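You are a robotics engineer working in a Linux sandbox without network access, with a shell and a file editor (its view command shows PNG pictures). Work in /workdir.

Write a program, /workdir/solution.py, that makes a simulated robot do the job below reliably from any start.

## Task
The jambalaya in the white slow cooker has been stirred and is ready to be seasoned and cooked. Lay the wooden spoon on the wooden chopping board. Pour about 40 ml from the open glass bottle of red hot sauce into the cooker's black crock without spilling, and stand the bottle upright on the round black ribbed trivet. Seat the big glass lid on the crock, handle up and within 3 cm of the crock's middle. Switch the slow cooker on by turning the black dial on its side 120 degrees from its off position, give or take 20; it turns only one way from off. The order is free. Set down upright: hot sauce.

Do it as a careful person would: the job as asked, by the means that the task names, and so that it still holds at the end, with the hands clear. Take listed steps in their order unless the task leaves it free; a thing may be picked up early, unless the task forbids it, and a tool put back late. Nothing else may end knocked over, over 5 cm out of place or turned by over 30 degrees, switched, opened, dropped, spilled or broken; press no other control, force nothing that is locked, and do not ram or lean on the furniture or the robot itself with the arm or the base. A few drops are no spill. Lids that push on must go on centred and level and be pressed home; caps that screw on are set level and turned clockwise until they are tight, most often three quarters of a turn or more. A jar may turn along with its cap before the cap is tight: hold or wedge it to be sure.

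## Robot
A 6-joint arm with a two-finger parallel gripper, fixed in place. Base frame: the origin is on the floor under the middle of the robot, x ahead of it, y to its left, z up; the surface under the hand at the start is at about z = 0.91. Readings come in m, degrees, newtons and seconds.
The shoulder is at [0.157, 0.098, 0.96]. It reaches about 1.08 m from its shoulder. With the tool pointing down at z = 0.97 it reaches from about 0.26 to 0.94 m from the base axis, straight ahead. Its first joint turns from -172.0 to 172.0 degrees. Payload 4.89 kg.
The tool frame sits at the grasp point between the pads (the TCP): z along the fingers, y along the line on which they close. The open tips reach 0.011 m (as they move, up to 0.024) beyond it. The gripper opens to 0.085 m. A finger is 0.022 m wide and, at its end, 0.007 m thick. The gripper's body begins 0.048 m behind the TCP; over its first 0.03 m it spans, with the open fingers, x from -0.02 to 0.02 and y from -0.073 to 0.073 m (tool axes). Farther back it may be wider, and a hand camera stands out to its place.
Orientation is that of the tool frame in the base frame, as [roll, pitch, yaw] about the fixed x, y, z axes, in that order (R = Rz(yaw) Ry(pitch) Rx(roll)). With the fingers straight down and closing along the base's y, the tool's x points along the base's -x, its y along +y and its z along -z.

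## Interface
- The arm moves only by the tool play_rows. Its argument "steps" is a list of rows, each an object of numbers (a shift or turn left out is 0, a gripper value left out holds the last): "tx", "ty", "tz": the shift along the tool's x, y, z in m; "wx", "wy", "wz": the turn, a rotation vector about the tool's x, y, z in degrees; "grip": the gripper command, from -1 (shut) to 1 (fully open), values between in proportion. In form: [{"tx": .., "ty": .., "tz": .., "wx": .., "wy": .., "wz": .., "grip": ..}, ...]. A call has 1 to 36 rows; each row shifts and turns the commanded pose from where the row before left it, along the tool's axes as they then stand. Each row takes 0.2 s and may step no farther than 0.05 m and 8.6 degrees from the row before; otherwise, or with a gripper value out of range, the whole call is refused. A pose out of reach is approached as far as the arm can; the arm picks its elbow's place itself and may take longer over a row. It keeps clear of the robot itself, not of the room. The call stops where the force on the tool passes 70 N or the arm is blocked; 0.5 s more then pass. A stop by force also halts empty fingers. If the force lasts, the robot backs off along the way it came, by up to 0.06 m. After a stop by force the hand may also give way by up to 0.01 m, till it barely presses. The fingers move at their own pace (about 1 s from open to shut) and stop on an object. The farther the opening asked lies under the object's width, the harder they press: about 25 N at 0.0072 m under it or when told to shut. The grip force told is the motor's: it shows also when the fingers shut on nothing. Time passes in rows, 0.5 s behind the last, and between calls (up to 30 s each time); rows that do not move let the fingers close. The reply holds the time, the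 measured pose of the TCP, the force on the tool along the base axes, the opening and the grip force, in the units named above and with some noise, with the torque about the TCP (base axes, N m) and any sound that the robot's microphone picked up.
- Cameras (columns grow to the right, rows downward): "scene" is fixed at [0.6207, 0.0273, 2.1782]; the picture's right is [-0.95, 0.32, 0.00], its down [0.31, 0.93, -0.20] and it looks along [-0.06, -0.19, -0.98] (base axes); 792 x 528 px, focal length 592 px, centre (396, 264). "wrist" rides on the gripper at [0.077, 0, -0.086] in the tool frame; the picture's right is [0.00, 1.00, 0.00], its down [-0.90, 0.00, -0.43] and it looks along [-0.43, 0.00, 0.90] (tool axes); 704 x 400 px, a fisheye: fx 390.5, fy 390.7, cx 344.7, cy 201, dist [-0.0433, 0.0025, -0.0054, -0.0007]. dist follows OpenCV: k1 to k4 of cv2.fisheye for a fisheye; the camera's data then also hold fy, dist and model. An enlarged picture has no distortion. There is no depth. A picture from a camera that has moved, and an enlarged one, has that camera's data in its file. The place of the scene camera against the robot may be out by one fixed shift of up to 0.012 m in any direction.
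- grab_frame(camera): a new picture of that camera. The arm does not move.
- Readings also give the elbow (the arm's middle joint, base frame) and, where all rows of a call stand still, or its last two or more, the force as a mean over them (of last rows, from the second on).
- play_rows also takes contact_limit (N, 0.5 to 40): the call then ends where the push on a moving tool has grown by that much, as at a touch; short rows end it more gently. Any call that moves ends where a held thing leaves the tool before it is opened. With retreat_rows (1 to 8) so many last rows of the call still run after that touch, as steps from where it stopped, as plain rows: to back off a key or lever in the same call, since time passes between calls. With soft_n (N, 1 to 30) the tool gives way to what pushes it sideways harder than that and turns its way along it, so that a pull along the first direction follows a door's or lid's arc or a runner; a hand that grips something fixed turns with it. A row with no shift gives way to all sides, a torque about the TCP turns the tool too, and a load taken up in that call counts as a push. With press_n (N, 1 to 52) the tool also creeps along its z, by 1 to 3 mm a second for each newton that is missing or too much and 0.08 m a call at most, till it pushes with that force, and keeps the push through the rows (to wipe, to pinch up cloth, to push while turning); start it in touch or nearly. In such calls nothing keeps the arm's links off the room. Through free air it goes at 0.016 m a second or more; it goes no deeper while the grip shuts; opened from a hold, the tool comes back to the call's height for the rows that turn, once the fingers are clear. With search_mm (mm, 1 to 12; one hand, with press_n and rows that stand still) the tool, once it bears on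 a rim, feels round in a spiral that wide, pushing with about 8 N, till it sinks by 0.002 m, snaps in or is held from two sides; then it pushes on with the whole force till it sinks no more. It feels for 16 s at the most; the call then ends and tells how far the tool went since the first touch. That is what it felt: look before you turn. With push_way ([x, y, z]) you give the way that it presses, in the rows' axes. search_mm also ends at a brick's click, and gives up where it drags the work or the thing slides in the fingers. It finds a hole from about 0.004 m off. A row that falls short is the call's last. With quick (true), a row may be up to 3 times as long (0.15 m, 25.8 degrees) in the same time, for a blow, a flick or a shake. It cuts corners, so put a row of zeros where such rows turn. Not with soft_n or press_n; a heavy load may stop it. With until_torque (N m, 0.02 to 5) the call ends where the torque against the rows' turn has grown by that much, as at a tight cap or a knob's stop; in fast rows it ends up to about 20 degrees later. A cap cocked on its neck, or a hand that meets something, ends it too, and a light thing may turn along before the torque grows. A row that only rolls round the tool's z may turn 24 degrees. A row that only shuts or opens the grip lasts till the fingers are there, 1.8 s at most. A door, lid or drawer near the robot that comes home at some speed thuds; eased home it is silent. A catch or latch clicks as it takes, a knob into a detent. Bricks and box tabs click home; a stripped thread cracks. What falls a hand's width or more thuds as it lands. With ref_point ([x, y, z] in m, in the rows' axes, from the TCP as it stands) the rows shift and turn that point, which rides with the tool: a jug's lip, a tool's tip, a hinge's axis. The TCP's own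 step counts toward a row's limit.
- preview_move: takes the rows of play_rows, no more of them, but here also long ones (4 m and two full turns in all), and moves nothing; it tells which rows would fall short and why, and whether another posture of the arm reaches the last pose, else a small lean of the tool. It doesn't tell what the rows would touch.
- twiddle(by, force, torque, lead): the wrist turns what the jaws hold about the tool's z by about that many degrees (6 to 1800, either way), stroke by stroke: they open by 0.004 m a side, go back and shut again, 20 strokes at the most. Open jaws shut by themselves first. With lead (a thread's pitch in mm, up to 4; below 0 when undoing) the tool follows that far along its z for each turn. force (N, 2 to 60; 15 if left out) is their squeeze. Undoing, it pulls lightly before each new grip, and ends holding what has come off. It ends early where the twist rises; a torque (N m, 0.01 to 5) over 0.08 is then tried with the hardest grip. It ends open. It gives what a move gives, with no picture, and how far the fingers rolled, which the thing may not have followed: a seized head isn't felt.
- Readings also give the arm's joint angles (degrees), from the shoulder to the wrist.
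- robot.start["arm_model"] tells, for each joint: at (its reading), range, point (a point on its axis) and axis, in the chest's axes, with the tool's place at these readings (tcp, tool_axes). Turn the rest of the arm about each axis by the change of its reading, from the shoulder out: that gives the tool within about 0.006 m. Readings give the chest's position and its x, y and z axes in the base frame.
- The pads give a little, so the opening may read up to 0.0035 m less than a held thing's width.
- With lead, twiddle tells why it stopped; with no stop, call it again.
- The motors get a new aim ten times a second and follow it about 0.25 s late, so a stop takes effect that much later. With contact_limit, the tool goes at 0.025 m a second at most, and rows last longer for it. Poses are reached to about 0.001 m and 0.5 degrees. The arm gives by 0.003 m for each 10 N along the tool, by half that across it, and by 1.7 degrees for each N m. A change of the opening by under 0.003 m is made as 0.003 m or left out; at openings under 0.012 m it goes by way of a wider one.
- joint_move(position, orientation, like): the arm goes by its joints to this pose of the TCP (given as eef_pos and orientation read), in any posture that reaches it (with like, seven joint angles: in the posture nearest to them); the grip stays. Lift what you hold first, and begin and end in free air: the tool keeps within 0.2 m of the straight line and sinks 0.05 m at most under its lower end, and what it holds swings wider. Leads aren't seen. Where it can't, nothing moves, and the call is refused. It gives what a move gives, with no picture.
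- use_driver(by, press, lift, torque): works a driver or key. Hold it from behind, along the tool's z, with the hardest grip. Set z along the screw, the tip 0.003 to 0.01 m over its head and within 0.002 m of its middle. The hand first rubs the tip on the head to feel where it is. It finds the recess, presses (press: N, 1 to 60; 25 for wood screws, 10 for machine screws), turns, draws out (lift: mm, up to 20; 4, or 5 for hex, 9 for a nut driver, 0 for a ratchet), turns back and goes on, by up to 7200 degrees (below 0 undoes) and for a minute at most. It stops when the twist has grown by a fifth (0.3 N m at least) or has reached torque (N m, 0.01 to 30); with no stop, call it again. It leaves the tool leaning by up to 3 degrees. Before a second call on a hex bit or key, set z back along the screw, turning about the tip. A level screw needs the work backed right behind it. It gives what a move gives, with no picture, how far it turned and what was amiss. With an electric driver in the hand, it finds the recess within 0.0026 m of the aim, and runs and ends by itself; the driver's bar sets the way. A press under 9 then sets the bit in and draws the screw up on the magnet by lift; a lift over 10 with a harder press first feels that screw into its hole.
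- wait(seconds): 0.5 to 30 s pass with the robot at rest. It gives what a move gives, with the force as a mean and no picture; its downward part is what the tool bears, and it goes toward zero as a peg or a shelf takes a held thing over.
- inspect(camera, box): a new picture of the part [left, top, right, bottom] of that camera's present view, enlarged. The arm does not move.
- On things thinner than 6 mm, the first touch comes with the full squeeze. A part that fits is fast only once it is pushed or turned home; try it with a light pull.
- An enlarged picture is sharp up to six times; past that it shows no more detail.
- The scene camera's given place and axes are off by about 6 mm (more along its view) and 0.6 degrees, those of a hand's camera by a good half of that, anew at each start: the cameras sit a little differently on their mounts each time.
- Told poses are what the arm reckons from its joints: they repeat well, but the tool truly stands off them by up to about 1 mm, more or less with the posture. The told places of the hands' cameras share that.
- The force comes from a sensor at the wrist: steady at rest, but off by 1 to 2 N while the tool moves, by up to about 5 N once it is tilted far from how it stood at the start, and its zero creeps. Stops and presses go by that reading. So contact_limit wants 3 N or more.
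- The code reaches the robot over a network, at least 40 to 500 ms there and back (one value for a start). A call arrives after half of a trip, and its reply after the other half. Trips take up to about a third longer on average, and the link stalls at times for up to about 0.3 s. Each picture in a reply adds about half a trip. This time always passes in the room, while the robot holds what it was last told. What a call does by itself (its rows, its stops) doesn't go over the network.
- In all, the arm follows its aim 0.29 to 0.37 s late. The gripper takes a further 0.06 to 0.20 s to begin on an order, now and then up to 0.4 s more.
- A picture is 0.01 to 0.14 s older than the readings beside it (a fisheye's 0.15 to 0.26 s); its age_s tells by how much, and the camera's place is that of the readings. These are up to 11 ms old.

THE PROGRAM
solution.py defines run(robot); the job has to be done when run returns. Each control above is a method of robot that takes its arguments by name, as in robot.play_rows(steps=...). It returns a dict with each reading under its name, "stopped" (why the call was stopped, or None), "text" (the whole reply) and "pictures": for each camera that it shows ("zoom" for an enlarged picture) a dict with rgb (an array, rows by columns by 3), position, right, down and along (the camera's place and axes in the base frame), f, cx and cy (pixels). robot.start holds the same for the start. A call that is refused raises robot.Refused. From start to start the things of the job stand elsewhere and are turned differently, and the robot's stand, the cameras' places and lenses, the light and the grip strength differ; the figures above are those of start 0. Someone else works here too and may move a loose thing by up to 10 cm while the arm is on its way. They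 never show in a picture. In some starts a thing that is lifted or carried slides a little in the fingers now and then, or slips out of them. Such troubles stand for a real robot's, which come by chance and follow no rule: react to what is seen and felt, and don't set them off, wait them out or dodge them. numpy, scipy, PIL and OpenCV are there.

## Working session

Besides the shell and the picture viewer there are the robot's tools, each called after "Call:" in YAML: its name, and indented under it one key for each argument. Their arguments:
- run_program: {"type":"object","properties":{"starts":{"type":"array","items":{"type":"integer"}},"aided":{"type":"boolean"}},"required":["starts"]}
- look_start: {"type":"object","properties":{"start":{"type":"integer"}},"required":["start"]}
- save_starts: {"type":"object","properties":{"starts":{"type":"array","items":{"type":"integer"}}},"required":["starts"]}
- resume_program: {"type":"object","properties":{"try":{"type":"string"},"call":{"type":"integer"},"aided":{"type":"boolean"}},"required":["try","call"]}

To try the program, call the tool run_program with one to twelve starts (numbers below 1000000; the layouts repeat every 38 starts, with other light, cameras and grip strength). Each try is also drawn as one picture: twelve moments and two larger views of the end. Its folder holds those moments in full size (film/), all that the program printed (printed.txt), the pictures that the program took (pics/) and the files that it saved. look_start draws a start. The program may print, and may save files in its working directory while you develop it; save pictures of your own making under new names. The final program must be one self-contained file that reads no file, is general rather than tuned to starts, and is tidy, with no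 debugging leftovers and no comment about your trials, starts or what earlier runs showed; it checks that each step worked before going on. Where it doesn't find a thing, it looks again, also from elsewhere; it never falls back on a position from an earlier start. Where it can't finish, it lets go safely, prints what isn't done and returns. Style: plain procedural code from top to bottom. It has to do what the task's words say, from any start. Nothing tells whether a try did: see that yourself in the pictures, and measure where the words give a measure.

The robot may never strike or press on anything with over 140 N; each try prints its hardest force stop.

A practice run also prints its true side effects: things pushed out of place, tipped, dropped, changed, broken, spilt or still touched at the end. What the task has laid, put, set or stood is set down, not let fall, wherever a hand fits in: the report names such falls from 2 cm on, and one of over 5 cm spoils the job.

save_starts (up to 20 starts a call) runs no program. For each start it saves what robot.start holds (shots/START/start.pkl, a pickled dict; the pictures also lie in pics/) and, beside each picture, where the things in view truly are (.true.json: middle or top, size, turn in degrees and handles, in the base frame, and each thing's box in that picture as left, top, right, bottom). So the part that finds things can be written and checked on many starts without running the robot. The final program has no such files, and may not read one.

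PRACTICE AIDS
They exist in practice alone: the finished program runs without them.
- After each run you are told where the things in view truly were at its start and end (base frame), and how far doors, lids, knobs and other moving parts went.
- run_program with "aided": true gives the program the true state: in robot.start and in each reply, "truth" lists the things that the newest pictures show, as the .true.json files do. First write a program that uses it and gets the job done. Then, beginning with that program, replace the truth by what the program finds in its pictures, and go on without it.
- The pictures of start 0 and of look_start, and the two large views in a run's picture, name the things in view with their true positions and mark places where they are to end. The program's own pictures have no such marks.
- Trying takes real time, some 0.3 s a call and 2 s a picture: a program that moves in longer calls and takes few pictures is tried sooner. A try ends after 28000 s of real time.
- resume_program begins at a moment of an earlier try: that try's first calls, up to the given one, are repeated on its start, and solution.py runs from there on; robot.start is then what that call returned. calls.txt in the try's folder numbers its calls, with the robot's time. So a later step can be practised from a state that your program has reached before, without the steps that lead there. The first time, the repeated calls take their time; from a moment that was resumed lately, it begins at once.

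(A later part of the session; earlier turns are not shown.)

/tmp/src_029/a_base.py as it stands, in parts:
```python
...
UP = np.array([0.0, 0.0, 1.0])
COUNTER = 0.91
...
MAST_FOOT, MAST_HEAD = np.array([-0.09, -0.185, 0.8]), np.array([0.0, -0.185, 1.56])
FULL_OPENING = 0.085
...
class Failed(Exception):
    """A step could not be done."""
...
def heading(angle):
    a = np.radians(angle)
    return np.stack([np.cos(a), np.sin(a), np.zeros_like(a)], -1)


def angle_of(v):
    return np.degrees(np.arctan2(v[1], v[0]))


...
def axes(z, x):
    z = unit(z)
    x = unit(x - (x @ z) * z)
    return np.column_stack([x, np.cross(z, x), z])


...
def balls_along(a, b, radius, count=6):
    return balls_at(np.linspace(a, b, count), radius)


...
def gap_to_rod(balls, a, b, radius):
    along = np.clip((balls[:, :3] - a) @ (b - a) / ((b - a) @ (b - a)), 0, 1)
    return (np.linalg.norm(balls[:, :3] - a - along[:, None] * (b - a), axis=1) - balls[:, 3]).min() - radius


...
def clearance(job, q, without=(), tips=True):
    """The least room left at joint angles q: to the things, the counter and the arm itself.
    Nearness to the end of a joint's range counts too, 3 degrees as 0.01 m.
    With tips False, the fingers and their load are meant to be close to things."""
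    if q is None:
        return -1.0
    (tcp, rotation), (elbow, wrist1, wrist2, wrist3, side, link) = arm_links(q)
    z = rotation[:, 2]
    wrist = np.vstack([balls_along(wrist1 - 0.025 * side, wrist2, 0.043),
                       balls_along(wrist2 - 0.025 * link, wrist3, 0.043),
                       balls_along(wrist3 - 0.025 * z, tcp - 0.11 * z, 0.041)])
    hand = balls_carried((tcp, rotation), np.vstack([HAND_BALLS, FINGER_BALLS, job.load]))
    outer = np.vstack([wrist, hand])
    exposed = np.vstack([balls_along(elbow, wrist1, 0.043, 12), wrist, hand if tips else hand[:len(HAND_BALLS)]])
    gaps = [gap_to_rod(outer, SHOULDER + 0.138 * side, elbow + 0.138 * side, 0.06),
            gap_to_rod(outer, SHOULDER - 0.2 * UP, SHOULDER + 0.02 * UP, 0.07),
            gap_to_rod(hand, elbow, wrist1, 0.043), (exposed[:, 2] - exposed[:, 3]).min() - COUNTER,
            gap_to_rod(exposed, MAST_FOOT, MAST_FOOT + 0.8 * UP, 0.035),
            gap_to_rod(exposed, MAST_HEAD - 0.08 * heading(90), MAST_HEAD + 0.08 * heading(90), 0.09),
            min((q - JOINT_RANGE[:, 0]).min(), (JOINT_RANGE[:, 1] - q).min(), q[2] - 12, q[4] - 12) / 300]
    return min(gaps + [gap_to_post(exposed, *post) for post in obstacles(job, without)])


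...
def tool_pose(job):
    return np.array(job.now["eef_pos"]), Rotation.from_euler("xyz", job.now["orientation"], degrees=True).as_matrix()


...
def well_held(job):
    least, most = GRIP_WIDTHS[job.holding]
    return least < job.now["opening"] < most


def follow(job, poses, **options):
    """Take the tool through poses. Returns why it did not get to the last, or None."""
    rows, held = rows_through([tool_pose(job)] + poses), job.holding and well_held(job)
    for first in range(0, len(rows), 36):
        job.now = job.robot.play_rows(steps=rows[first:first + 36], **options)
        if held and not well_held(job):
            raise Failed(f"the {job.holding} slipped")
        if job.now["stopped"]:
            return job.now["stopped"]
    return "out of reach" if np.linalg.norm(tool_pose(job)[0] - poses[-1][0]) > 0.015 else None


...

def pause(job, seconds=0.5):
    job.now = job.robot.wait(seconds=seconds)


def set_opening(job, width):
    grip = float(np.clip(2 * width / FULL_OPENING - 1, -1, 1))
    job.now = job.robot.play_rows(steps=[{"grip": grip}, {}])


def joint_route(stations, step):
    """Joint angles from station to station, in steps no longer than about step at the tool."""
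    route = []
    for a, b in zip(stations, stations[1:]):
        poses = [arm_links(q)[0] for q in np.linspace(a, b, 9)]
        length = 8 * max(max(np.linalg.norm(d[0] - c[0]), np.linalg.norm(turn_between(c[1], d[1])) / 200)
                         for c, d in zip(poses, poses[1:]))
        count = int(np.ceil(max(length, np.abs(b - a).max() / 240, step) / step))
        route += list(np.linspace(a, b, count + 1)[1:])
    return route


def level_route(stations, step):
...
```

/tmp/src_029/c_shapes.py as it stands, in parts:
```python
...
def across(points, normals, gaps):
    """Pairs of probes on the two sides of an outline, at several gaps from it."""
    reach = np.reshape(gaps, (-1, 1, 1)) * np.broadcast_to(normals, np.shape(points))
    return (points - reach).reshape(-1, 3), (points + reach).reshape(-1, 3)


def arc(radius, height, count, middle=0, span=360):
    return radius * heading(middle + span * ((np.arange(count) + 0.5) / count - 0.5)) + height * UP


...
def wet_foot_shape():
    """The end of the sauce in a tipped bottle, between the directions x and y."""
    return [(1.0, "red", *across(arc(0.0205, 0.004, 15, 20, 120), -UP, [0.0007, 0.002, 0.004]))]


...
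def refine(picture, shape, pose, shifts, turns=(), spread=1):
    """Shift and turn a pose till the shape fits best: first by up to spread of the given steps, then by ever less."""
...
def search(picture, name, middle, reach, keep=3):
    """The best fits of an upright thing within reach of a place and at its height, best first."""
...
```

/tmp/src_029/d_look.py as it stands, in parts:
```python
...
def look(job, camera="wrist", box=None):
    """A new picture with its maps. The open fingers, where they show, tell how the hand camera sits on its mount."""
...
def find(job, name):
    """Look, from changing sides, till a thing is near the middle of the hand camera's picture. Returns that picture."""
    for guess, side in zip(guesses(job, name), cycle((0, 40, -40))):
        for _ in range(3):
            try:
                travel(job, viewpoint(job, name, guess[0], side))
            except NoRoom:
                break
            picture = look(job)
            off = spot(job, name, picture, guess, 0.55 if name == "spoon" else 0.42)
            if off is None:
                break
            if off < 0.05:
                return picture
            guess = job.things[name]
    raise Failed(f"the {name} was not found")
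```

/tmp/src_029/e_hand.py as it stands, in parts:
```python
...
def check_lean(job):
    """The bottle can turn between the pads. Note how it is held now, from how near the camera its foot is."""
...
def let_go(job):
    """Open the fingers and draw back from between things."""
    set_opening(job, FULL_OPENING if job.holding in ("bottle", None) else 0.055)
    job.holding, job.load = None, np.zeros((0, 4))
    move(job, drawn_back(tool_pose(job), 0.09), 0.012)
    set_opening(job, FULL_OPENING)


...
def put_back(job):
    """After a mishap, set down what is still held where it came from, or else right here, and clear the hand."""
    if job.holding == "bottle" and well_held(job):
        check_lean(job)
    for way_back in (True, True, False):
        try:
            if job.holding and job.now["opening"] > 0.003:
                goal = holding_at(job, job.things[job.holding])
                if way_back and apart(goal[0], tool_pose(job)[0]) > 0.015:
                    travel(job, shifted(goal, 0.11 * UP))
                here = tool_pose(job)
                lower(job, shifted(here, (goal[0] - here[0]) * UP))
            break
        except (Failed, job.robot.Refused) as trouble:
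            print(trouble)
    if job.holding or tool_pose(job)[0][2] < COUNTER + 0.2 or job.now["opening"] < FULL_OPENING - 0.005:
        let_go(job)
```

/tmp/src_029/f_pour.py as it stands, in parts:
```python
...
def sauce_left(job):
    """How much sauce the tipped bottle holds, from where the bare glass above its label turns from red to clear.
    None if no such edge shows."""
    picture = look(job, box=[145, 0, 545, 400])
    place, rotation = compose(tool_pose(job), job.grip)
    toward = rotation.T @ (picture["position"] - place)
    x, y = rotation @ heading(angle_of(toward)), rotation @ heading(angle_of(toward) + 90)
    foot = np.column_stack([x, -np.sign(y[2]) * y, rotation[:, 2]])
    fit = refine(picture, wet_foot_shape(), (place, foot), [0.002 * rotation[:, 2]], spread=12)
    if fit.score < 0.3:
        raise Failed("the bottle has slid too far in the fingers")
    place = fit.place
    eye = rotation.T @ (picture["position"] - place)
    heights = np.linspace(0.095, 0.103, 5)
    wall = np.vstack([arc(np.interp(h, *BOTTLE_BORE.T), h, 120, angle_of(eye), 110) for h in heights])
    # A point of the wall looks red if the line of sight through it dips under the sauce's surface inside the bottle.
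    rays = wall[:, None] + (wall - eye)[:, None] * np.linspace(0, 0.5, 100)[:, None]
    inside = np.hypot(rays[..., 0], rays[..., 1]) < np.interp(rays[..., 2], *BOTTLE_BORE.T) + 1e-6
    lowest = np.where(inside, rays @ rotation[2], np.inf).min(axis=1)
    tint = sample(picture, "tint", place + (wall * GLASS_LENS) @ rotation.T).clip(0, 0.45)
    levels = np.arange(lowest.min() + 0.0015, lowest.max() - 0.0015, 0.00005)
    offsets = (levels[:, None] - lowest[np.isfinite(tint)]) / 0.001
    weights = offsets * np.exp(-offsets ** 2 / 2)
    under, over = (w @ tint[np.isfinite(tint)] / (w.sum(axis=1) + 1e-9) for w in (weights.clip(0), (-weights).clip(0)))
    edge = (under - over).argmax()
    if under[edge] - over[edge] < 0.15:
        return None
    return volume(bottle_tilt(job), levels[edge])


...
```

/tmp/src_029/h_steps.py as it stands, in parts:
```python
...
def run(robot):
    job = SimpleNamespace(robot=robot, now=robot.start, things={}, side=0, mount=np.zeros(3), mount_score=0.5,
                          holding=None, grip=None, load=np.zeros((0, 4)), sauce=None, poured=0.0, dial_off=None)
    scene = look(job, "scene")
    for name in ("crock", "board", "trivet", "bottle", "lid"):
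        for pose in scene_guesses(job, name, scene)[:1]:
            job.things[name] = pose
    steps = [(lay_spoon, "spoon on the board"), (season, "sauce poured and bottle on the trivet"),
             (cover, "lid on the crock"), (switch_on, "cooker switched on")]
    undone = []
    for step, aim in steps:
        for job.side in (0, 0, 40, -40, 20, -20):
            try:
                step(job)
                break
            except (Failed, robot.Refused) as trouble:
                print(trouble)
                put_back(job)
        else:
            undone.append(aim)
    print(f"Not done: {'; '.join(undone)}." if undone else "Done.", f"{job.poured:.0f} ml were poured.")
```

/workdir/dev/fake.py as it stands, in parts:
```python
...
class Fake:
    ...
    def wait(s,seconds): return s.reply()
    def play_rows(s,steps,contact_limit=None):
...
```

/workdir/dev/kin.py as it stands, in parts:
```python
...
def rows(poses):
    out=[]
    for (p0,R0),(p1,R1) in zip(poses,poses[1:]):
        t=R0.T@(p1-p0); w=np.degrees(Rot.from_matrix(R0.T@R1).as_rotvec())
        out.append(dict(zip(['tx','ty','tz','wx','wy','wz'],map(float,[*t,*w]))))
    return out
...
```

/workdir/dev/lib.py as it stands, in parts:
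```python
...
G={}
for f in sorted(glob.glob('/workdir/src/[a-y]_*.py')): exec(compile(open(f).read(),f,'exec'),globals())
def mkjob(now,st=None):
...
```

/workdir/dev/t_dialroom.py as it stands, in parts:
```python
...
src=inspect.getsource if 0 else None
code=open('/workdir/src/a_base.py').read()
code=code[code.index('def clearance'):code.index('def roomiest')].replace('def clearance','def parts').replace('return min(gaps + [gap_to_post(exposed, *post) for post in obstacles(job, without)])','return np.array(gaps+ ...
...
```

```bash
cd /workdir && python - <<'E'
import re
def sub(f,a,b):
    s=open('src/'+f).read(); assert s.count(a)==1,(f,a,s.count(a)); open('src/'+f,'w').write(s.replace(a,b))
sub('a_base.py','''            gap_to_rod(exposed, MAST_FOOT, MAST_FOOT + 0.8 * UP, 0.035),
''','''            gap_to_rod(exposed, MAST_FOOT, MAST_FOOT + 0.8 * UP, 0.035),
            3 * gap_to_rod(balls_along(elbow, elbow + 0.138 * side, 0.075), MAST_FOOT, MAST_FOOT + 0.8 * UP, 0.035),
''')
sub('a_base.py','''    Nearness to the end of a joint's range counts too, 3 degrees as 0.01 m.
''','''    The elbow needs only a third as much at the mast; 3 degrees to the end of a joint's range count as 0.01 m.
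''')
sub('a_base.py','''def follow(job, poses, **options):
''','''def pause(job, seconds=0.5):
    """Let some time pass and take new readings, also if the controller breaks the wait off."""
    for length in (seconds, 0.5, 0.5):
        try:
            job.now = job.robot.wait(seconds=length)
            return
        except job.robot.Refused as trouble:
            print(trouble)
    raise Failed("the robot gives no readings")


def play(job, rows, **options):
    try:
        job.now = job.robot.play_rows(steps=rows, **options)
    except job.robot.Refused:
        pause(job)  # The arm may have moved all the same.
        raise


def follow(job, poses, **options):
''')
sub('a_base.py','''        job.now = job.robot.play_rows(steps=rows[first:first + 36], **options)
''','''        play(job, rows[first:first + 36], **options)
''')
sub('a_base.py','''def pause(job, seconds=0.5):
    job.now = job.robot.wait(seconds=seconds)


''','')
sub('a_base.py','''    grip = float(np.clip(2 * width / FULL_OPENING - 1, -1, 1))
    job.now = job.robot.play_rows(steps=[{"grip": grip}, {}])
''','''    play(job, [{"grip": float(np.clip(2 * width / FULL_OPENING - 1, -1, 1))}, {}])
''')
sub('c_shapes.py','''    """The end of the sauce in a tipped bottle, between the directions x and y."""
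    return [(1.0, "red", *across(arc(0.0205, 0.004, 15, 20, 120), -UP, [0.0007, 0.002, 0.004]))]
''','''    """The end of the sauce in a tipped bottle, with the camera toward +x."""
    return [(1.0, "red", *across(arc(0.0205, 0.004, 15, 0, 70), -UP, [0.0007, 0.0015, 0.003]))]
''')
sub('f_pour.py','''    toward = rotation.T @ (picture["position"] - place)
    x, y = rotation @ heading(angle_of(toward)), rotation @ heading(angle_of(toward) + 90)
    foot = np.column_stack([x, -np.sign(y[2]) * y, rotation[:, 2]])
    fit = refine(picture, wet_foot_shape(), (place, foot), [0.002 * rotation[:, 2]], spread=12)
    if fit.score < 0.3:
''','''    foot = place, axes(rotation[:, 2], picture["position"] - place)
    fit = refine(picture, wet_foot_shape(), foot, [0.002 * rotation[:, 2]], spread=12)
    if fit.score < 0.35:
''')
sub('d_look.py','''            except NoRoom:
                break
            picture = look(job)
''','''            except NoRoom:
                side += 40
                continue
            picture = look(job)
''')
sub('e_hand.py','''    if job.holding == "bottle" and well_held(job):
        check_lean(job)
    for way_back in (True, True, False):
        try:
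            if job.holding and job.now["opening"] > 0.003:
''','''    for way_back in (True, True, False, False):
        try:
            if job.holding == "bottle" and well_held(job):
                check_lean(job)
            if job.holding and job.now["opening"] > 0.003:
''')
sub('e_hand.py','''            break
        except (Failed, job.robot.Refused) as trouble:
            print(trouble)
    if job.holding or tool_pose(job)[0][2] < COUNTER + 0.2 or job.now["opening"] < FULL_OPENING - 0.005:
        let_go(job)
''','''            if job.holding or tool_pose(job)[0][2] < COUNTER + 0.2 or job.now["opening"] < FULL_OPENING - 0.005:
                let_go(job)
            return
        except (Failed, job.robot.Refused) as trouble:
            print(trouble)
''')
sub('h_steps.py','(0, 0, 40, -40, 20, -20):','(0, 0, 40, -40, 0, 20, -20, 0):')
E
dev/mk.sh; awk 'length>120' solution.py; cd dev; (python fake.py 0 0 > /tmp/f_new.txt &  cp -r ../src /tmp/src_new; sed 's#/workdir/src/#/tmp/src_029/#' lib.py > /tmp/lib.py; cp fake.py /tmp/fake.py; cd /tmp; python fake.py 0 0 > /tmp/f_old.txt; wait); paste <(grep -A0 rows /tmp/f_old.txt | cut -c1-75) <(grep rows /tmp/f_new.txt | cut -c1-75) | awk -F'\t' '{a=$1;b=$2; if (substr(a,1,28)!=substr(b,1,28)) print NR-1, a, "|", b}'; grep -v rows /tmp/f_new.txt | grep -v "Done\." | head
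```

```text
 1189  7324 55991 solution.py
0       rows 724 room 0.010 ('tip<ftip<pour<season', array([ -45.,   33.,   6 | 0        rows 117 room 0.027 ('follow<travel<put<lay_spoon', array([-67.,  
1 -- | 1        rows 124 room 0.027 ('follow<travel<put<lay_spoon', array([-68.,  
2       rows 741 room 0.010 ('tip<ftip<gauge<pour', array([ -48.,   35.,   58 | 2        rows 118 room 0.027 ('follow<travel<put<lay_spoon', array([-68.,  
3 -- | 3        rows 118 room 0.027 ('follow<travel<put<lay_spoon', array([-67.,  
4       rows 700 room 0.010 ('tip<ftip<gauge<pour', array([ -48.,   35.,   58 | 4        rows 119 room 0.027 ('follow<travel<put<lay_spoon', array([-65.,  
5 -- | 5        rows 121 room 0.027 ('follow<travel<put<lay_spoon', array([-65.,  
6       rows 764 room 0.010 ('tip<ftip<gauge<pour', array([ -45.,   33.,   62 | 6        rows 119 room 0.027 ('follow<travel<put<lay_spoon', array([-65.,  
7 -- | 7        rows 118 room 0.027 ('follow<travel<put<lay_spoon', array([-71.,  
8       rows 717 room 0.010 ('tip<ftip<pour<season', array([ -45.,   43.,   4 | 8        rows 120 room 0.027 ('follow<travel<put<lay_spoon', array([-68.,  
9 -- | 9        rows 123 room 0.027 ('follow<travel<put<lay_spoon', array([-68.,  
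10       rows 737 room 0.010 ('tip<ftip<pour<season', array([ -48.,   46.,   3 | 10        rows 119 room 0.027 ('follow<travel<put<lay_spoon', array([-70., 
11 -- | 11        rows 123 room 0.027 ('follow<travel<put<lay_spoon', array([-68., 
12       rows 710 room 0.010 ('tip<ftip<pour<season', array([ -48.,   47.,   3 | 12        rows 125 room 0.027 ('follow<travel<put<lay_spoon', array([-68., 
13 -- | 13        rows 116 room 0.027 ('follow<travel<put<lay_spoon', array([-68., 
14       rows 734 room 0.010 ('tip<ftip<pour<season', array([ -53.,   42.,   4 | 14        rows 119 room 0.027 ('follow<travel<put<lay_spoon', array([-65., 
15 -- | 15        rows 123 room 0.027 ('follow<travel<put<lay_spoon', array([-63., 
16       rows 719 room 0.010 ('tip<ftip<pour<season', array([ -48.,   35.,   5 | 16        rows 129 room 0.027 ('follow<travel<put<lay_spoon', array([-65., 
17 -- | 17        rows 122 room 0.027 ('follow<travel<put<lay_spoon', array([-67., 
18       rows 728 room 0.010 ('tip<ftip<pour<season', array([ -48.,   35.,   5 | 18        rows 118 room 0.027 ('follow<travel<put<lay_spoon', array([-68., 
19 -- | 19        rows 129 room 0.027 ('follow<travel<put<lay_spoon', array([-65., 
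20       rows 756 room 0.010 ('tip<ftip<pour<season', array([ -51.,   38.,   5 | 20        rows 120 room 0.027 ('follow<travel<put<lay_spoon', array([-65., 
21 -- | 21        rows 118 room 0.027 ('follow<travel<put<lay_spoon', array([-68., 
22       rows 725 room 0.010 ('tip<ftip<gauge<pour', array([-48.,  48.,  36.,  | 22        rows 122 room 0.027 ('follow<travel<put<lay_spoon', array([-19., 
23 -- | 23        rows 123 room 0.027 ('follow<travel<put<lay_spoon', array([-68., 
24       rows 726 room 0.010 ('tip<ftip<pour<season', array([ -48.,   35.,   5 | 24        rows 124 room 0.027 ('follow<travel<put<lay_spoon', array([-65., 
25 -- | 25        rows 124 room 0.027 ('follow<travel<put<lay_spoon', array([-67., 
26       rows 718 room 0.010 ('tip<ftip<gauge<pour', array([ -48.,   35.,   58 | 26        rows 122 room 0.027 ('follow<travel<put<lay_spoon', array([-67., 
27 -- | 27        rows 118 room 0.027 ('follow<travel<put<lay_spoon', array([-70., 
28       rows 717 room 0.010 ('tip<ftip<pour<season', array([ -45.,   43.,   4 | 28        rows 122 room 0.027 ('follow<travel<put<lay_spoon', array([-68., 
29 -- | 29        rows 121 room 0.027 ('follow<travel<put<lay_spoon', array([-67., 
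30       rows 733 room 0.010 ('tip<ftip<pour<season', array([ -42.,   41.,   4 | 30        rows 123 room 0.027 ('follow<travel<put<lay_spoon', array([-70., 
31 -- | 31        rows 123 room 0.027 ('follow<travel<put<lay_spoon', array([-65., 
32       rows 752 room 0.010 ('tip<ftip<pour<season', array([-41.,  39.,  52., | 32        rows 119 room 0.027 ('follow<travel<put<lay_spoon', array([-65., 
33 -- | 33        rows 122 room 0.027 ('follow<travel<put<lay_spoon', array([-65., 
34       rows 728 room 0.010 ('tip<ftip<pour<season', array([ -45.,   31.,   6 | 34        rows 125 room 0.027 ('follow<travel<put<lay_spoon', array([-68., 
35 -- | 35        rows 118 room 0.027 ('follow<travel<put<lay_spoon', array([-70., 
36       rows 726 room 0.010 ('tip<ftip<gauge<pour', array([ -48.,   35.,   58 | 36        rows 127 room 0.027 ('follow<travel<put<lay_spoon', array([-63., 
37 -- | 37        rows 121 room 0.027 ('follow<travel<put<lay_spoon', array([-67., 
38       rows 753 room 0.010 ('tip<ftip<pour<season', array([-41.,  39.,  52., | 
39 -- | 
40       rows 730 room 0.010 ('tip<ftip<gauge<pour', array([ -45.,   43.,   45 | 
41 -- | 
42       rows 713 room 0.010 ('tip<ftip<gauge<pour', array([-48.,  44.,  43.,  | 
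43 -- | 
44       rows 731 room 0.010 ('tip<ftip<pour<season', array([   4.,   34.,   6 | 
45 -- | 
46       rows 709 room 0.010 ('tip<ftip<pour<season', array([ -48.,   35.,   5 | 
47 -- | 
48       rows 753 room 0.010 ('tip<ftip<pour<season', array([ -45.,   50.,   3 | 
49 -- | 
50       rows 736 room 0.010 ('tip<ftip<pour<season', array([ -45.,   31.,   6 | 
51 -- | 
52       rows 714 room 0.011 ('tip<ftip<pour<season', array([ -45.,   32.,   6 | 
53 -- | 
54       rows 727 room 0.011 ('tip<ftip<pour<season', array([ -51.,   44.,   4 | 
55 -- | 
56       rows 717 room 0.010 ('tip<ftip<pour<season', array([-48.,  48.,  36., | 
57 -- | 
58       rows 721 room 0.010 ('tip<ftip<pour<season', array([-45.,  38.,  53., | 
59 -- | 
60       rows 735 room 0.010 ('tip<ftip<pour<season', array([ -51.,   41.,   4 | 
61 -- | 
62       rows 718 room 0.010 ('tip<ftip<pour<season', array([ -48.,   47.,   3 | 
63 -- | 
64       rows 716 room 0.010 ('tip<ftip<gauge<pour', array([ -48.,   47.,   38 | 
65 -- | 
66       rows 748 room 0.010 ('tip<ftip<pour<season', array([ -48.,   47.,   3 | 
67 -- | 
68       rows 721 room 0.010 ('tip<ftip<pour<season', array([-48.,  44.,  43., | 
69 -- | 
70       rows 719 room 0.010 ('tip<ftip<gauge<pour', array([ -51.,   36.,   57 | 
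71 -- | 
72       rows 727 room 0.010 ('tip<ftip<pour<season', array([ -42.,   40.,   4 | 
73 -- | 
74       rows 718 room 0.010 ('tip<ftip<pour<season', array([ -45.,   32.,   6 | Traceback (most recent call last):
  File "/workdir/src/a_base.py", line 291, in follow
    play(job, rows[first:first + 36], **options)
    ~~~~^^^^^^^^^^^^^^^^^^^^^^^^^^^^^^^^^^^^^^^^
  File "/workdir/src/a_base.py", line 281, in play
    job.now = job.robot.play_rows(steps=rows, **options)
              ~~~~~~~~~~~~~~~~~~~^^^^^^^^^^^^^^^^^^^^^^^
  File "/workdir/dev/fake.py", line 29, in play_rows
    if 'lower' in names and s.pose[0][2]<sys._getframe(3).f_locals['goal'][0][2]+0.0001: return s.reply('touch')
                                         ~~~~~~~~~~~~~~~~~~~~~~~~~^^^^^^^^
KeyError: "local variable ''goal'' is not defined"
Traceback (most recent call last):
  File "/workdir/src/a_base.py", line 291, in follow
    play(job, rows[first:first + 36], **options)
    ~~~~^^^^^^^^^^^^^^^^^^^^^^^^^^^^^^^^^^^^^^^^
  File "/workdir/src/a_base.py", line 281, in play
    job.now = job.robot.play_rows(steps=rows, **options)
              ~~~~~~~~~~~~~~~~~~~^^^^^^^^^^^^^^^^^^^^^^^
  File "/workdir/dev/fake.py", line 29, in play_rows
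    if 'lower' in names and s.pose[0][2]<sys._getframe(3).f_locals['goal'][0][2]+0.0001: return s.reply('touch')
                                         ~~~~~~~~~~~~~~~~~~~~~~~~~^^^^^^^^
KeyError: "local variable ''goal'' is not defined"
Traceback (most recent call last):
  File "/workdir/src/a_base.py", line 291, in follow
    play(job, rows[first:first + 36], **options)
    ~~~~^^^^^^^^^^^^^^^^^^^^^^^^^^^^^^^^^^^^^^^^
  File "/workdir/src/a_base.py", line 281, in play
    job.now = job.robot.play_rows(steps=rows, **options)
              ~~~~~~~~~~~~~~~~~~~^^^^^^^^^^^^^^^^^^^^^^^
  File "/workdir/dev/fake.py", line 29, in play_rows
    if 'lower' in names and s.pose[0][2]<sys._getframe(3).f_locals['goal'][0][2]+0.0001: return s.reply('touch')
                                         ~~~~~~~~~~~~~~~~~~~~~~~~~^^^^^^^^
KeyError: "local variable ''goal'' is not defined"
Traceback (most recent call last):
  File "/workdir/src/a_base.py", line 291, in follow
    play(job, rows[first:first + 36], **options)
    ~~~~^^^^^^^^^^^^^^^^^^^^^^^^^^^^^^^^^^^^^^^^
  File "/workdir/src/a_base.py", line 281, in play
    job.now = job.robot.play_rows(steps=rows, **options)
              ~~~~~~~~~~~~~~~~~~~^^^^^^^^^^^^^^^^^^^^^^^
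  File "/workdir/dev/fake.py", line 29, in play_rows
    if 'lower' in names and s.pose[0][2]<sys._getframe(3).f_locals['goal'][0][2]+0.0001: return s.reply('touch')
                                         ~~~~~~~~~~~~~~~~~~~~~~~~~^^^^^^^^
KeyError: "local variable ''goal'' is not defined"
Traceback (most recent call last):
  File "/workdir/src/a_base.py", line 291, in follow
    play(job, rows[first:first + 36], **options)
    ~~~~^^^^^^^^^^^^^^^^^^^^^^^^^^^^^^^^^^^^^^^^
  File "/workdir/src/a_base.py", line 281, in play
    job.now = job.robot.play_rows(steps=rows, **options)
              ~~~~~~~~~~~~~~~~~~~^^^^^^^^^^^^^^^^^^^^^^^
  File "/workdir/dev/fake.py", line 29, in play_rows
    if 'lower' in names and s.pose[0][2]<sys._getframe(3).f_locals['goal'][0][2]+0.0001: return s.reply('touch')
                                         ~~~~~~~~~~~~~~~~~~~~~~~~~^^^^^^^^
KeyError: "local variable ''goal'' is not defined"
Traceback (most recent call last):
  File "/workdir/src/a_base.py", line 291, in follow
    play(job, rows[first:first + 36], **options)
    ~~~~^^^^^^^^^^^^^^^^^^^^^^^^^^^^^^^^^^^^^^^^
  File "/workdir/src/a_base.py", line 281, in play
    job.now = job.robot.play_rows(steps=rows, **options)
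              ~~~~~~~~~~~~~~~~~~~^^^^^^^^^^^^^^^^^^^^^^^
  File "/workdir/dev/fake.py", line 29, in play_rows
    if 'lower' in names and s.pose[0][2]<sys._getframe(3).f_locals['goal'][0][2]+0.0001: return s.reply('touch')
                                         ~~~~~~~~~~~~~~~~~~~~~~~~~^^^^^^^^
KeyError: "local variable ''goal'' is not defined"
Traceback (most recent call last):
  File "/workdir/src/a_base.py", line 291, in follow
    play(job, rows[first:first + 36], **options)
    ~~~~^^^^^^^^^^^^^^^^^^^^^^^^^^^^^^^^^^^^^^^^
  File "/workdir/src/a_base.py", line 281, in play
    job.now = job.robot.play_rows(steps=rows, **options)
              ~~~~~~~~~~~~~~~~~~~^^^^^^^^^^^^^^^^^^^^^^^
  File "/workdir/dev/fake.py", line 29, in play_rows
    if 'lower' in names and s.pose[0][2]<sys._getframe(3).f_locals['goal'][0][2]+0.0001: return s.reply('touch')
                                         ~~~~~~~~~~~~~~~~~~~~~~~~~^^^^^^^^
KeyError: "local variable ''goal'' is not defined"
Traceback (most recent call last):
  File "/workdir/src/a_base.py", line 291, in follow
    play(job, rows[first:first + 36], **options)
    ~~~~^^^^^^^^^^^^^^^^^^^^^^^^^^^^^^^^^^^^^^^^
  File "/workdir/src/a_base.py", line 281, in play
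    job.now = job.robot.play_rows(steps=rows, **options)
              ~~~~~~~~~~~~~~~~~~~^^^^^^^^^^^^^^^^^^^^^^^
  File "/workdir/dev/fake.py", line 29, in play_rows
    if 'lower' in names and s.pose[0][2]<sys._getframe(3).f_locals['goal'][0][2]+0.0001: return s.reply('touch')
                                         ~~~~~~~~~~~~~~~~~~~~~~~~~^^^^^^^^
KeyError: "local variable ''goal'' is not defined"
Traceback (most recent call last):
  File "/workdir/src/a_base.py", line 291, in follow
    play(job, rows[first:first + 36], **options)
    ~~~~^^^^^^^^^^^^^^^^^^^^^^^^^^^^^^^^^^^^^^^^
  File "/workdir/src/a_base.py", line 281, in play
    job.now = job.robot.play_rows(steps=rows, **options)
              ~~~~~~~~~~~~~~~~~~~^^^^^^^^^^^^^^^^^^^^^^^
  File "/workdir/dev/fake.py", line 29, in play_rows
    if 'lower' in names and s.pose[0][2]<sys._getframe(3).f_locals['goal'][0][2]+0.0001: return s.reply('touch')
                                         ~~~~~~~~~~~~~~~~~~~~~~~~~^^^^^^^^
KeyError: "local variable ''goal'' is not defined"
Traceback (most recent call last):
  File "/workdir/src/a_base.py", line 291, in follow
    play(job, rows[first:first + 36], **options)
    ~~~~^^^^^^^^^^^^^^^^^^^^^^^^^^^^^^^^^^^^^^^^
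  File "/workdir/src/a_base.py", line 281, in play
    job.now = job.robot.play_rows(steps=rows, **options)
              ~~~~~~~~~~~~~~~~~~~^^^^^^^^^^^^^^^^^^^^^^^
  File "/workdir/dev/fake.py", line 29, in play_rows
    if 'lower' in names and s.pose[0][2]<sys._getframe(3).f_locals['goal'][0][2]+0.0001: return s.reply('touch')
                                         ~~~~~~~~~~~~~~~~~~~~~~~~~^^^^^^^^
KeyError: "local variable ''goal'' is not defined"
Traceback (most recent call last):
  File "/workdir/src/a_base.py", line 291, in follow
    play(job, rows[first:first + 36], **options)
    ~~~~^^^^^^^^^^^^^^^^^^^^^^^^^^^^^^^^^^^^^^^^
  File "/workdir/src/a_base.py", line 281, in play
    job.now = job.robot.play_rows(steps=rows, **options)
              ~~~~~~~~~~~~~~~~~~~^^^^^^^^^^^^^^^^^^^^^^^
  File "/workdir/dev/fake.py", line 29, in play_rows
    if 'lower' in names and s.pose[0][2]<sys._getframe(3).f_locals['goal'][0][2]+0.0001: return s.reply('touch')
                                         ~~~~~~~~~~~~~~~~~~~~~~~~~^^^^^^^^
KeyError: "local variable ''goal'' is not defined"
Traceback (most recent call last):
  File "/workdir/src/a_base.py", line 291, in follow
    play(job, rows[first:first + 36], **options)
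    ~~~~^^^^^^^^^^^^^^^^^^^^^^^^^^^^^^^^^^^^^^^^
  File "/workdir/src/a_base.py", line 281, in play
    job.now = job.robot.play_rows(steps=rows, **options)
              ~~~~~~~~~~~~~~~~~~~^^^^^^^^^^^^^^^^^^^^^^^
  File "/workdir/dev/fake.py", line 29, in play_rows
    if 'lower' in names and s.pose[0][2]<sys._getframe(3).f_locals['goal'][0][2]+0.0001: return s.reply('touch')
                                         ~~~~~~~~~~~~~~~~~~~~~~~~~^^^^^^^^
KeyError: "local variable ''goal'' is not defined"
Traceback (most recent call last):
  File "/workdir/src/a_base.py", line 291, in follow
    play(job, rows[first:first + 36], **options)
    ~~~~^^^^^^^^^^^^^^^^^^^^^^^^^^^^^^^^^^^^^^^^
  File "/workdir/src/a_base.py", line 281, in play
    job.now = job.robot.play_rows(steps=rows, **options)
              ~~~~~~~~~~~~~~~~~~~^^^^^^^^^^^^^^^^^^^^^^^
  File "/workdir/dev/fake.py", line 29, in play_rows
    if 'lower' in names and s.pose[0][2]<sys._getframe(3).f_locals['goal'][0][2]+0.0001: return s.reply('touch')
                                         ~~~~~~~~~~~~~~~~~~~~~~~~~^^^^^^^^
KeyError: "local variable ''goal'' is not defined"
Traceback (most recent call last):
  File "/workdir/src/a_base.py", line 291, in follow
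    play(job, rows[first:first + 36], **options)
    ~~~~^^^^^^^^^^^^^^^^^^^^^^^^^^^^^^^^^^^^^^^^
  File "/workdir/src/a_base.py", line 281, in play
    job.now = job.robot.play_rows(steps=rows, **options)
              ~~~~~~~~~~~~~~~~~~~^^^^^^^^^^^^^^^^^^^^^^^
  File "/workdir/dev/fake.py", line 29, in play_rows
    if 'lower' in names and s.pose[0][2]<sys._getframe(3).f_locals['goal'][0][2]+0.0001: return s.reply('touch')
                                         ~~~~~~~~~~~~~~~~~~~~~~~~~^^^^^^^^
KeyError: "local variable ''goal'' is not defined"
Traceback (most recent call last):
  File "/workdir/src/a_base.py", line 291, in follow
    play(job, rows[first:first + 36], **options)
    ~~~~^^^^^^^^^^^^^^^^^^^^^^^^^^^^^^^^^^^^^^^^
  File "/workdir/src/a_base.py", line 281, in play
    job.now = job.robot.play_rows(steps=rows, **options)
              ~~~~~~~~~~~~~~~~~~~^^^^^^^^^^^^^^^^^^^^^^^
  File "/workdir/dev/fake.py", line 29, in play_rows
    if 'lower' in names and s.pose[0][2]<sys._getframe(3).f_locals['goal'][0][2]+0.0001: return s.reply('touch')
                                         ~~~~~~~~~~~~~~~~~~~~~~~~~^^^^^^^^
KeyError: "local variable ''goal'' is not defined"
Traceback (most recent call last):
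  File "/workdir/src/a_base.py", line 291, in follow
    play(job, rows[first:first + 36], **options)
    ~~~~^^^^^^^^^^^^^^^^^^^^^^^^^^^^^^^^^^^^^^^^
  File "/workdir/src/a_base.py", line 281, in play
    job.now = job.robot.play_rows(steps=rows, **options)
              ~~~~~~~~~~~~~~~~~~~^^^^^^^^^^^^^^^^^^^^^^^
  File "/workdir/dev/fake.py", line 29, in play_rows
    if 'lower' in names and s.pose[0][2]<sys._getframe(3).f_locals['goal'][0][2]+0.0001: return s.reply('touch')
                                         ~~~~~~~~~~~~~~~~~~~~~~~~~^^^^^^^^
KeyError: "local variable ''goal'' is not defined"
Traceback (most recent call last):
  File "/workdir/src/a_base.py", line 291, in follow
    play(job, rows[first:first + 36], **options)
    ~~~~^^^^^^^^^^^^^^^^^^^^^^^^^^^^^^^^^^^^^^^^
  File "/workdir/src/a_base.py", line 281, in play
    job.now = job.robot.play_rows(steps=rows, **options)
              ~~~~~~~~~~~~~~~~~~~^^^^^^^^^^^^^^^^^^^^^^^
  File "/workdir/dev/fake.py", line 29, in play_rows
    if 'lower' in names and s.pose[0][2]<sys._getframe(3).f_locals['goal'][0][2]+0.0001: return s.reply('touch')
                                         ~~~~~~~~~~~~~~~~~~~~~~~~~^^^^^^^^
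KeyError: "local variable ''goal'' is not defined"
Traceback (most recent call last):
  File "/workdir/src/a_base.py", line 291, in follow
    play(job, rows[first:first + 36], **options)
    ~~~~^^^^^^^^^^^^^^^^^^^^^^^^^^^^^^^^^^^^^^^^
  File "/workdir/src/a_base.py", line 281, in play
    job.now = job.robot.play_rows(steps=rows, **options)
              ~~~~~~~~~~~~~~~~~~~^^^^^^^^^^^^^^^^^^^^^^^
  File "/workdir/dev/fake.py", line 29, in play_rows
    if 'lower' in names and s.pose[0][2]<sys._getframe(3).f_locals['goal'][0][2]+0.0001: return s.reply('touch')
                                         ~~~~~~~~~~~~~~~~~~~~~~~~~^^^^^^^^
KeyError: "local variable ''goal'' is not defined"
Traceback (most recent call last):
  File "/workdir/src/a_base.py", line 291, in follow
    play(job, rows[first:first + 36], **options)
    ~~~~^^^^^^^^^^^^^^^^^^^^^^^^^^^^^^^^^^^^^^^^
  File "/workdir/src/a_base.py", line 281, in play
    job.now = job.robot.play_rows(steps=rows, **options)
< truncated lines 205-217 >
    if 'lower' in names and s.pose[0][2]<sys._getframe(3).f_locals['goal'][0][2]+0.0001: return s.reply('touch')
                                         ~~~~~~~~~~~~~~~~~~~~~~~~~^^^^^^^^
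KeyError: "local variable ''goal'' is not defined"
Traceback (most recent call last):
  File "/workdir/src/a_base.py", line 291, in follow
    play(job, rows[first:first + 36], **options)
    ~~~~^^^^^^^^^^^^^^^^^^^^^^^^^^^^^^^^^^^^^^^^
  File "/workdir/src/a_base.py", line 281, in play
    job.now = job.robot.play_rows(steps=rows, **options)
              ~~~~~~~~~~~~~~~~~~~^^^^^^^^^^^^^^^^^^^^^^^
  File "/workdir/dev/fake.py", line 29, in play_rows
    if 'lower' in names and s.pose[0][2]<sys._getframe(3).f_locals['goal'][0][2]+0.0001: return s.reply('touch')
                                         ~~~~~~~~~~~~~~~~~~~~~~~~~^^^^^^^^
KeyError: "local variable ''goal'' is not defined"
Traceback (most recent call last):
  File "/workdir/src/a_base.py", line 291, in follow
    play(job, rows[first:first + 36], **options)
    ~~~~^^^^^^^^^^^^^^^^^^^^^^^^^^^^^^^^^^^^^^^^
  File "/workdir/src/a_base.py", line 281, in play
    job.now = job.robot.play_rows(steps=rows, **options)
              ~~~~~~~~~~~~~~~~~~~^^^^^^^^^^^^^^^^^^^^^^^
  File "/workdir/dev/fake.py", line 29, in play_rows
    if 'lower' in names and s.pose[0][2]<sys._getframe(3).f_locals['goal'][0][2]+0.0001: return s.reply('touch')
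                                         ~~~~~~~~~~~~~~~~~~~~~~~~~^^^^^^^^
KeyError: "local variable ''goal'' is not defined"
Traceback (most recent call last):
  File "/workdir/src/a_base.py", line 291, in follow
    play(job, rows[first:first + 36], **options)
    ~~~~^^^^^^^^^^^^^^^^^^^^^^^^^^^^^^^^^^^^^^^^
  File "/workdir/src/a_base.py", line 281, in play
    job.now = job.robot.play_rows(steps=rows, **options)
              ~~~~~~~~~~~~~~~~~~~^^^^^^^^^^^^^^^^^^^^^^^
  File "/workdir/dev/fake.py", line 29, in play_rows
    if 'lower' in names and s.pose[0][2]<sys._getframe(3).f_locals['goal'][0][2]+0.0001: return s.reply('touch')
                                         ~~~~~~~~~~~~~~~~~~~~~~~~~^^^^^^^^
KeyError: "local variable ''goal'' is not defined"
Traceback (most recent call last):
  File "/workdir/src/a_base.py", line 291, in follow
    play(job, rows[first:first + 36], **options)
    ~~~~^^^^^^^^^^^^^^^^^^^^^^^^^^^^^^^^^^^^^^^^
  File "/workdir/src/a_base.py", line 281, in play
    job.now = job.robot.play_rows(steps=rows, **options)
              ~~~~~~~~~~~~~~~~~~~^^^^^^^^^^^^^^^^^^^^^^^
  File "/workdir/dev/fake.py", line 29, in play_rows
    if 'lower' in names and s.pose[0][2]<sys._getframe(3).f_locals['goal'][0][2]+0.0001: return s.reply('touch')
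                                         ~~~~~~~~~~~~~~~~~~~~~~~~~^^^^^^^^
KeyError: "local variable ''goal'' is not defined"
Traceback (most recent call last):
  File "/workdir/src/a_base.py", line 291, in follow
    play(job, rows[first:first + 36], **options)
    ~~~~^^^^^^^^^^^^^^^^^^^^^^^^^^^^^^^^^^^^^^^^
  File "/workdir/src/a_base.py", line 281, in play
    job.now = job.robot.play_rows(steps=rows, **options)
              ~~~~~~~~~~~~~~~~~~~^^^^^^^^^^^^^^^^^^^^^^^
  File "/workdir/dev/fake.py", line 29, in play_rows
    if 'lower' in names and s.pose[0][2]<sys._getframe(3).f_locals['goal'][0][2]+0.0001: return s.reply('touch')
                                         ~~~~~~~~~~~~~~~~~~~~~~~~~^^^^^^^^
KeyError: "local variable ''goal'' is not defined"
Traceback (most recent call last):
  File "/workdir/src/a_base.py", line 291, in follow
    play(job, rows[first:first + 36], **options)
    ~~~~^^^^^^^^^^^^^^^^^^^^^^^^^^^^^^^^^^^^^^^^
  File "/workdir/src/a_base.py", line 281, in play
    job.now = job.robot.play_rows(steps=rows, **options)
              ~~~~~~~~~~~~~~~~~~~^^^^^^^^^^^^^^^^^^^^^^^
  File "/workdir/dev/fake.py", line 29, in play_rows
    if 'lower' in names and s.pose[0][2]<sys._getframe(3).f_locals['goal'][0][2]+0.0001: return s.reply('touch')
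                                         ~~~~~~~~~~~~~~~~~~~~~~~~~^^^^^^^^
KeyError: "local variable ''goal'' is not defined"
Traceback (most recent call last):
  File "/workdir/src/a_base.py", line 291, in follow
    play(job, rows[first:first + 36], **options)
    ~~~~^^^^^^^^^^^^^^^^^^^^^^^^^^^^^^^^^^^^^^^^
  File "/workdir/src/a_base.py", line 281, in play
    job.now = job.robot.play_rows(steps=rows, **options)
              ~~~~~~~~~~~~~~~~~~~^^^^^^^^^^^^^^^^^^^^^^^
  File "/workdir/dev/fake.py", line 29, in play_rows
    if 'lower' in names and s.pose[0][2]<sys._getframe(3).f_locals['goal'][0][2]+0.0001: return s.reply('touch')
                                         ~~~~~~~~~~~~~~~~~~~~~~~~~^^^^^^^^
KeyError: "local variable ''goal'' is not defined"
Traceback (most recent call last):
  File "/workdir/src/a_base.py", line 291, in follow
    play(job, rows[first:first + 36], **options)
    ~~~~^^^^^^^^^^^^^^^^^^^^^^^^^^^^^^^^^^^^^^^^
  File "/workdir/src/a_base.py", line 281, in play
    job.now = job.robot.play_rows(steps=rows, **options)
              ~~~~~~~~~~~~~~~~~~~^^^^^^^^^^^^^^^^^^^^^^^
  File "/workdir/dev/fake.py", line 29, in play_rows
    if 'lower' in names and s.pose[0][2]<sys._getframe(3).f_locals['goal'][0][2]+0.0001: return s.reply('touch')
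                                         ~~~~~~~~~~~~~~~~~~~~~~~~~^^^^^^^^
KeyError: "local variable ''goal'' is not defined"
Traceback (most recent call last):
  File "/workdir/src/a_base.py", line 291, in follow
    play(job, rows[first:first + 36], **options)
    ~~~~^^^^^^^^^^^^^^^^^^^^^^^^^^^^^^^^^^^^^^^^
  File "/workdir/src/a_base.py", line 281, in play
    job.now = job.robot.play_rows(steps=rows, **options)
              ~~~~~~~~~~~~~~~~~~~^^^^^^^^^^^^^^^^^^^^^^^
  File "/workdir/dev/fake.py", line 29, in play_rows
    if 'lower' in names and s.pose[0][2]<sys._getframe(3).f_locals['goal'][0][2]+0.0001: return s.reply('touch')
                                         ~~~~~~~~~~~~~~~~~~~~~~~~~^^^^^^^^
KeyError: "local variable ''goal'' is not defined"
Traceback (most recent call last):
  File "/workdir/src/a_base.py", line 291, in follow
    play(job, rows[first:first + 36], **options)
    ~~~~^^^^^^^^^^^^^^^^^^^^^^^^^^^^^^^^^^^^^^^^
  File "/workdir/src/a_base.py", line 281, in play
    job.now = job.robot.play_rows(steps=rows, **options)
              ~~~~~~~~~~~~~~~~~~~^^^^^^^^^^^^^^^^^^^^^^^
  File "/workdir/dev/fake.py", line 29, in play_rows
    if 'lower' in names and s.pose[0][2]<sys._getframe(3).f_locals['goal'][0][2]+0.0001: return s.reply('touch')
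                                         ~~~~~~~~~~~~~~~~~~~~~~~~~^^^^^^^^
KeyError: "local variable ''goal'' is not defined"
Traceback (most recent call last):
  File "/workdir/src/a_base.py", line 291, in follow
    play(job, rows[first:first + 36], **options)
    ~~~~^^^^^^^^^^^^^^^^^^^^^^^^^^^^^^^^^^^^^^^^
  File "/workdir/src/a_base.py", line 281, in play
    job.now = job.robot.play_rows(steps=rows, **options)
              ~~~~~~~~~~~~~~~~~~~^^^^^^^^^^^^^^^^^^^^^^^
  File "/workdir/dev/fake.py", line 29, in play_rows
    if 'lower' in names and s.pose[0][2]<sys._getframe(3).f_locals['goal'][0][2]+0.0001: return s.reply('touch')
                                         ~~~~~~~~~~~~~~~~~~~~~~~~~^^^^^^^^
KeyError: "local variable ''goal'' is not defined"
Traceback (most recent call last):
  File "/workdir/src/a_base.py", line 291, in follow
    play(job, rows[first:first + 36], **options)
    ~~~~^^^^^^^^^^^^^^^^^^^^^^^^^^^^^^^^^^^^^^^^
  File "/workdir/src/a_base.py", line 281, in play
    job.now = job.robot.play_rows(steps=rows, **options)
              ~~~~~~~~~~~~~~~~~~~^^^^^^^^^^^^^^^^^^^^^^^
  File "/workdir/dev/fake.py", line 29, in play_rows
    if 'lower' in names and s.pose[0][2]<sys._getframe(3).f_locals['goal'][0][2]+0.0001: return s.reply('touch')
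                                         ~~~~~~~~~~~~~~~~~~~~~~~~~^^^^^^^^
KeyError: "local variable ''goal'' is not defined"
Traceback (most recent call last):
  File "/workdir/src/a_base.py", line 291, in follow
    play(job, rows[first:first + 36], **options)
    ~~~~^^^^^^^^^^^^^^^^^^^^^^^^^^^^^^^^^^^^^^^^
  File "/workdir/src/a_base.py", line 281, in play
    job.now = job.robot.play_rows(steps=rows, **options)
              ~~~~~~~~~~~~~~~~~~~^^^^^^^^^^^^^^^^^^^^^^^
  File "/workdir/dev/fake.py", line 29, in play_rows
    if 'lower' in names and s.pose[0][2]<sys._getframe(3).f_locals['goal'][0][2]+0.0001: return s.reply('touch')
                                         ~~~~~~~~~~~~~~~~~~~~~~~~~^^^^^^^^
KeyError: "local variable ''goal'' is not defined"
Traceback (most recent call last):
  File "/workdir/src/a_base.py", line 291, in follow
    play(job, rows[first:first + 36], **options)
    ~~~~^^^^^^^^^^^^^^^^^^^^^^^^^^^^^^^^^^^^^^^^
  File "/workdir/src/a_base.py", line 281, in play
    job.now = job.robot.play_rows(steps=rows, **options)
              ~~~~~~~~~~~~~~~~~~~^^^^^^^^^^^^^^^^^^^^^^^
  File "/workdir/dev/fake.py", line 29, in play_rows
    if 'lower' in names and s.pose[0][2]<sys._getframe(3).f_locals['goal'][0][2]+0.0001: return s.reply('touch')
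                                         ~~~~~~~~~~~~~~~~~~~~~~~~~^^^^^^^^
KeyError: "local variable ''goal'' is not defined"
Traceback (most recent call last):
  File "/workdir/src/a_base.py", line 291, in follow
    play(job, rows[first:first + 36], **options)
    ~~~~^^^^^^^^^^^^^^^^^^^^^^^^^^^^^^^^^^^^^^^^
  File "/workdir/src/a_base.py", line 281, in play
    job.now = job.robot.play_rows(steps=rows, **options)
              ~~~~~~~~~~~~~~~~~~~^^^^^^^^^^^^^^^^^^^^^^^
  File "/workdir/dev/fake.py", line 29, in play_rows
    if 'lower' in names and s.pose[0][2]<sys._getframe(3).f_locals['goal'][0][2]+0.0001: return s.reply('touch')
                                         ~~~~~~~~~~~~~~~~~~~~~~~~~^^^^^^^^
KeyError: "local variable ''goal'' is not defined"
Traceback (most recent call last):
  File "/workdir/src/a_base.py", line 291, in follow
    play(job, rows[first:first + 36], **options)
    ~~~~^^^^^^^^^^^^^^^^^^^^^^^^^^^^^^^^^^^^^^^^
  File "/workdir/src/a_base.py", line 281, in play
    job.now = job.robot.play_rows(steps=rows, **options)
              ~~~~~~~~~~~~~~~~~~~^^^^^^^^^^^^^^^^^^^^^^^
  File "/workdir/dev/fake.py", line 29, in play_rows
    if 'lower' in names and s.pose[0][2]<sys._getframe(3).f_locals['goal'][0][2]+0.0001: return s.reply('touch')
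                                         ~~~~~~~~~~~~~~~~~~~~~~~~~^^^^^^^^
KeyError: "local variable ''goal'' is not defined"
Traceback (most recent call last):
  File "/workdir/src/a_base.py", line 291, in follow
    play(job, rows[first:first + 36], **options)
    ~~~~^^^^^^^^^^^^^^^^^^^^^^^^^^^^^^^^^^^^^^^^
  File "/workdir/src/a_base.py", line 281, in play
    job.now = job.robot.play_rows(steps=rows, **options)
              ~~~~~~~~~~~~~~~~~~~^^^^^^^^^^^^^^^^^^^^^^^
  File "/workdir/dev/fake.py", line 29, in play_rows
    if 'lower' in names and s.pose[0][2]<sys._getframe(3).f_locals['goal'][0][2]+0.0001: return s.reply('touch')
                                         ~~~~~~~~~~~~~~~~~~~~~~~~~^^^^^^^^
KeyError: "local variable ''goal'' is not defined"
Traceback (most recent call last):
  File "/workdir/src/a_base.py", line 291, in follow
    play(job, rows[first:first + 36], **options)
    ~~~~^^^^^^^^^^^^^^^^^^^^^^^^^^^^^^^^^^^^^^^^
  File "/workdir/src/a_base.py", line 281, in play
    job.now = job.robot.play_rows(steps=rows, **options)
              ~~~~~~~~~~~~~~~~~~~^^^^^^^^^^^^^^^^^^^^^^^
  File "/workdir/dev/fake.py", line 29, in play_rows
    if 'lower' in names and s.pose[0][2]<sys._getframe(3).f_locals['goal'][0][2]+0.0001: return s.reply('touch')
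                                         ~~~~~~~~~~~~~~~~~~~~~~~~~^^^^^^^^
KeyError: "local variable ''goal'' is not defined"
```

```bash
cd /workdir/dev && sed -i "s/sys._getframe(3).f_locals/sys._getframe(names.index('lower')).f_locals/" fake.py && cp fake.py /tmp/fake.py && cat > cmpfake.sh <<'E'
#!/bin/bash
# cmpfake.sh shift seed
(cd /workdir/dev; python fake.py $1 $2 > /tmp/f_new.txt 2>&1) & (cd /tmp; python fake.py $1 $2 > /tmp/f_old.txt 2>&1); wait
python - <<'P'
import re
def rd(f):
    out=[];cur=''
    for l in open(f):
        m=re.search(r'rows (\d+) room (\S+)',l)
        if m: out.append((cur.replace('\n',' / ')[:150],m[1],m[2])); cur=''
        else: cur+=l
    return out
o,n=rd('/tmp/f_old.txt'),rd('/tmp/f_new.txt')
print('done',sum('Done.' in x[0] for x in o),sum('Done.' in x[0] for x in n),'min room',min(float(x[2]) for x in o),min(float(x[2]) for x in n))
for a,b in zip(o,n):
    if a[1:]!=b[1:] or 'Done.' not in b[0]: print(a[1:],b[1:],b[0])
P
E
chmod +x cmpfake.sh; ./cmpfake.sh 0 0 2>&1 | head -20; ./cmpfake.sh 0.1 1 2>&1 | head -20; ./cmpfake.sh 0.1 2 2>&1 | head -20
```

```text
done 38 38 min room 0.01 0.01
('756', '0.010') ('758', '0.010') 10  Done. 40 ml were poured. / 
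('733', '0.010') ('743', '0.010') 15  Done. 39 ml were poured. / 
('731', '0.010') ('748', '0.010') 22  Done. 40 ml were poured. / 
done 38 38 min room 0.01 0.01
('756', '0.010') ('758', '0.010') 10 trivet at [ 0.47 -0.36] Done. 40 ml were poured. / 
('738', '0.010') ('748', '0.010') 15 trivet at [ 0.48 -0.22] Done. 39 ml were poured. / 
('735', '0.010') ('752', '0.010') 22 board at [ 0.83 -0.12] Done. 39 ml were poured. / 
done 38 38 min room 0.01 0.01
('753', '0.010') ('757', '0.010') 10 board at [ 0.51 -0.77] Done. 40 ml were poured. / 
('730', '0.010') ('731', '0.010') 12 bottle at [ 0.31 -0.41] Done. 40 ml were poured. / 
('731', '0.010') ('742', '0.010') 22 lid at [0.13 0.57] Done. 40 ml were poured. / 
```

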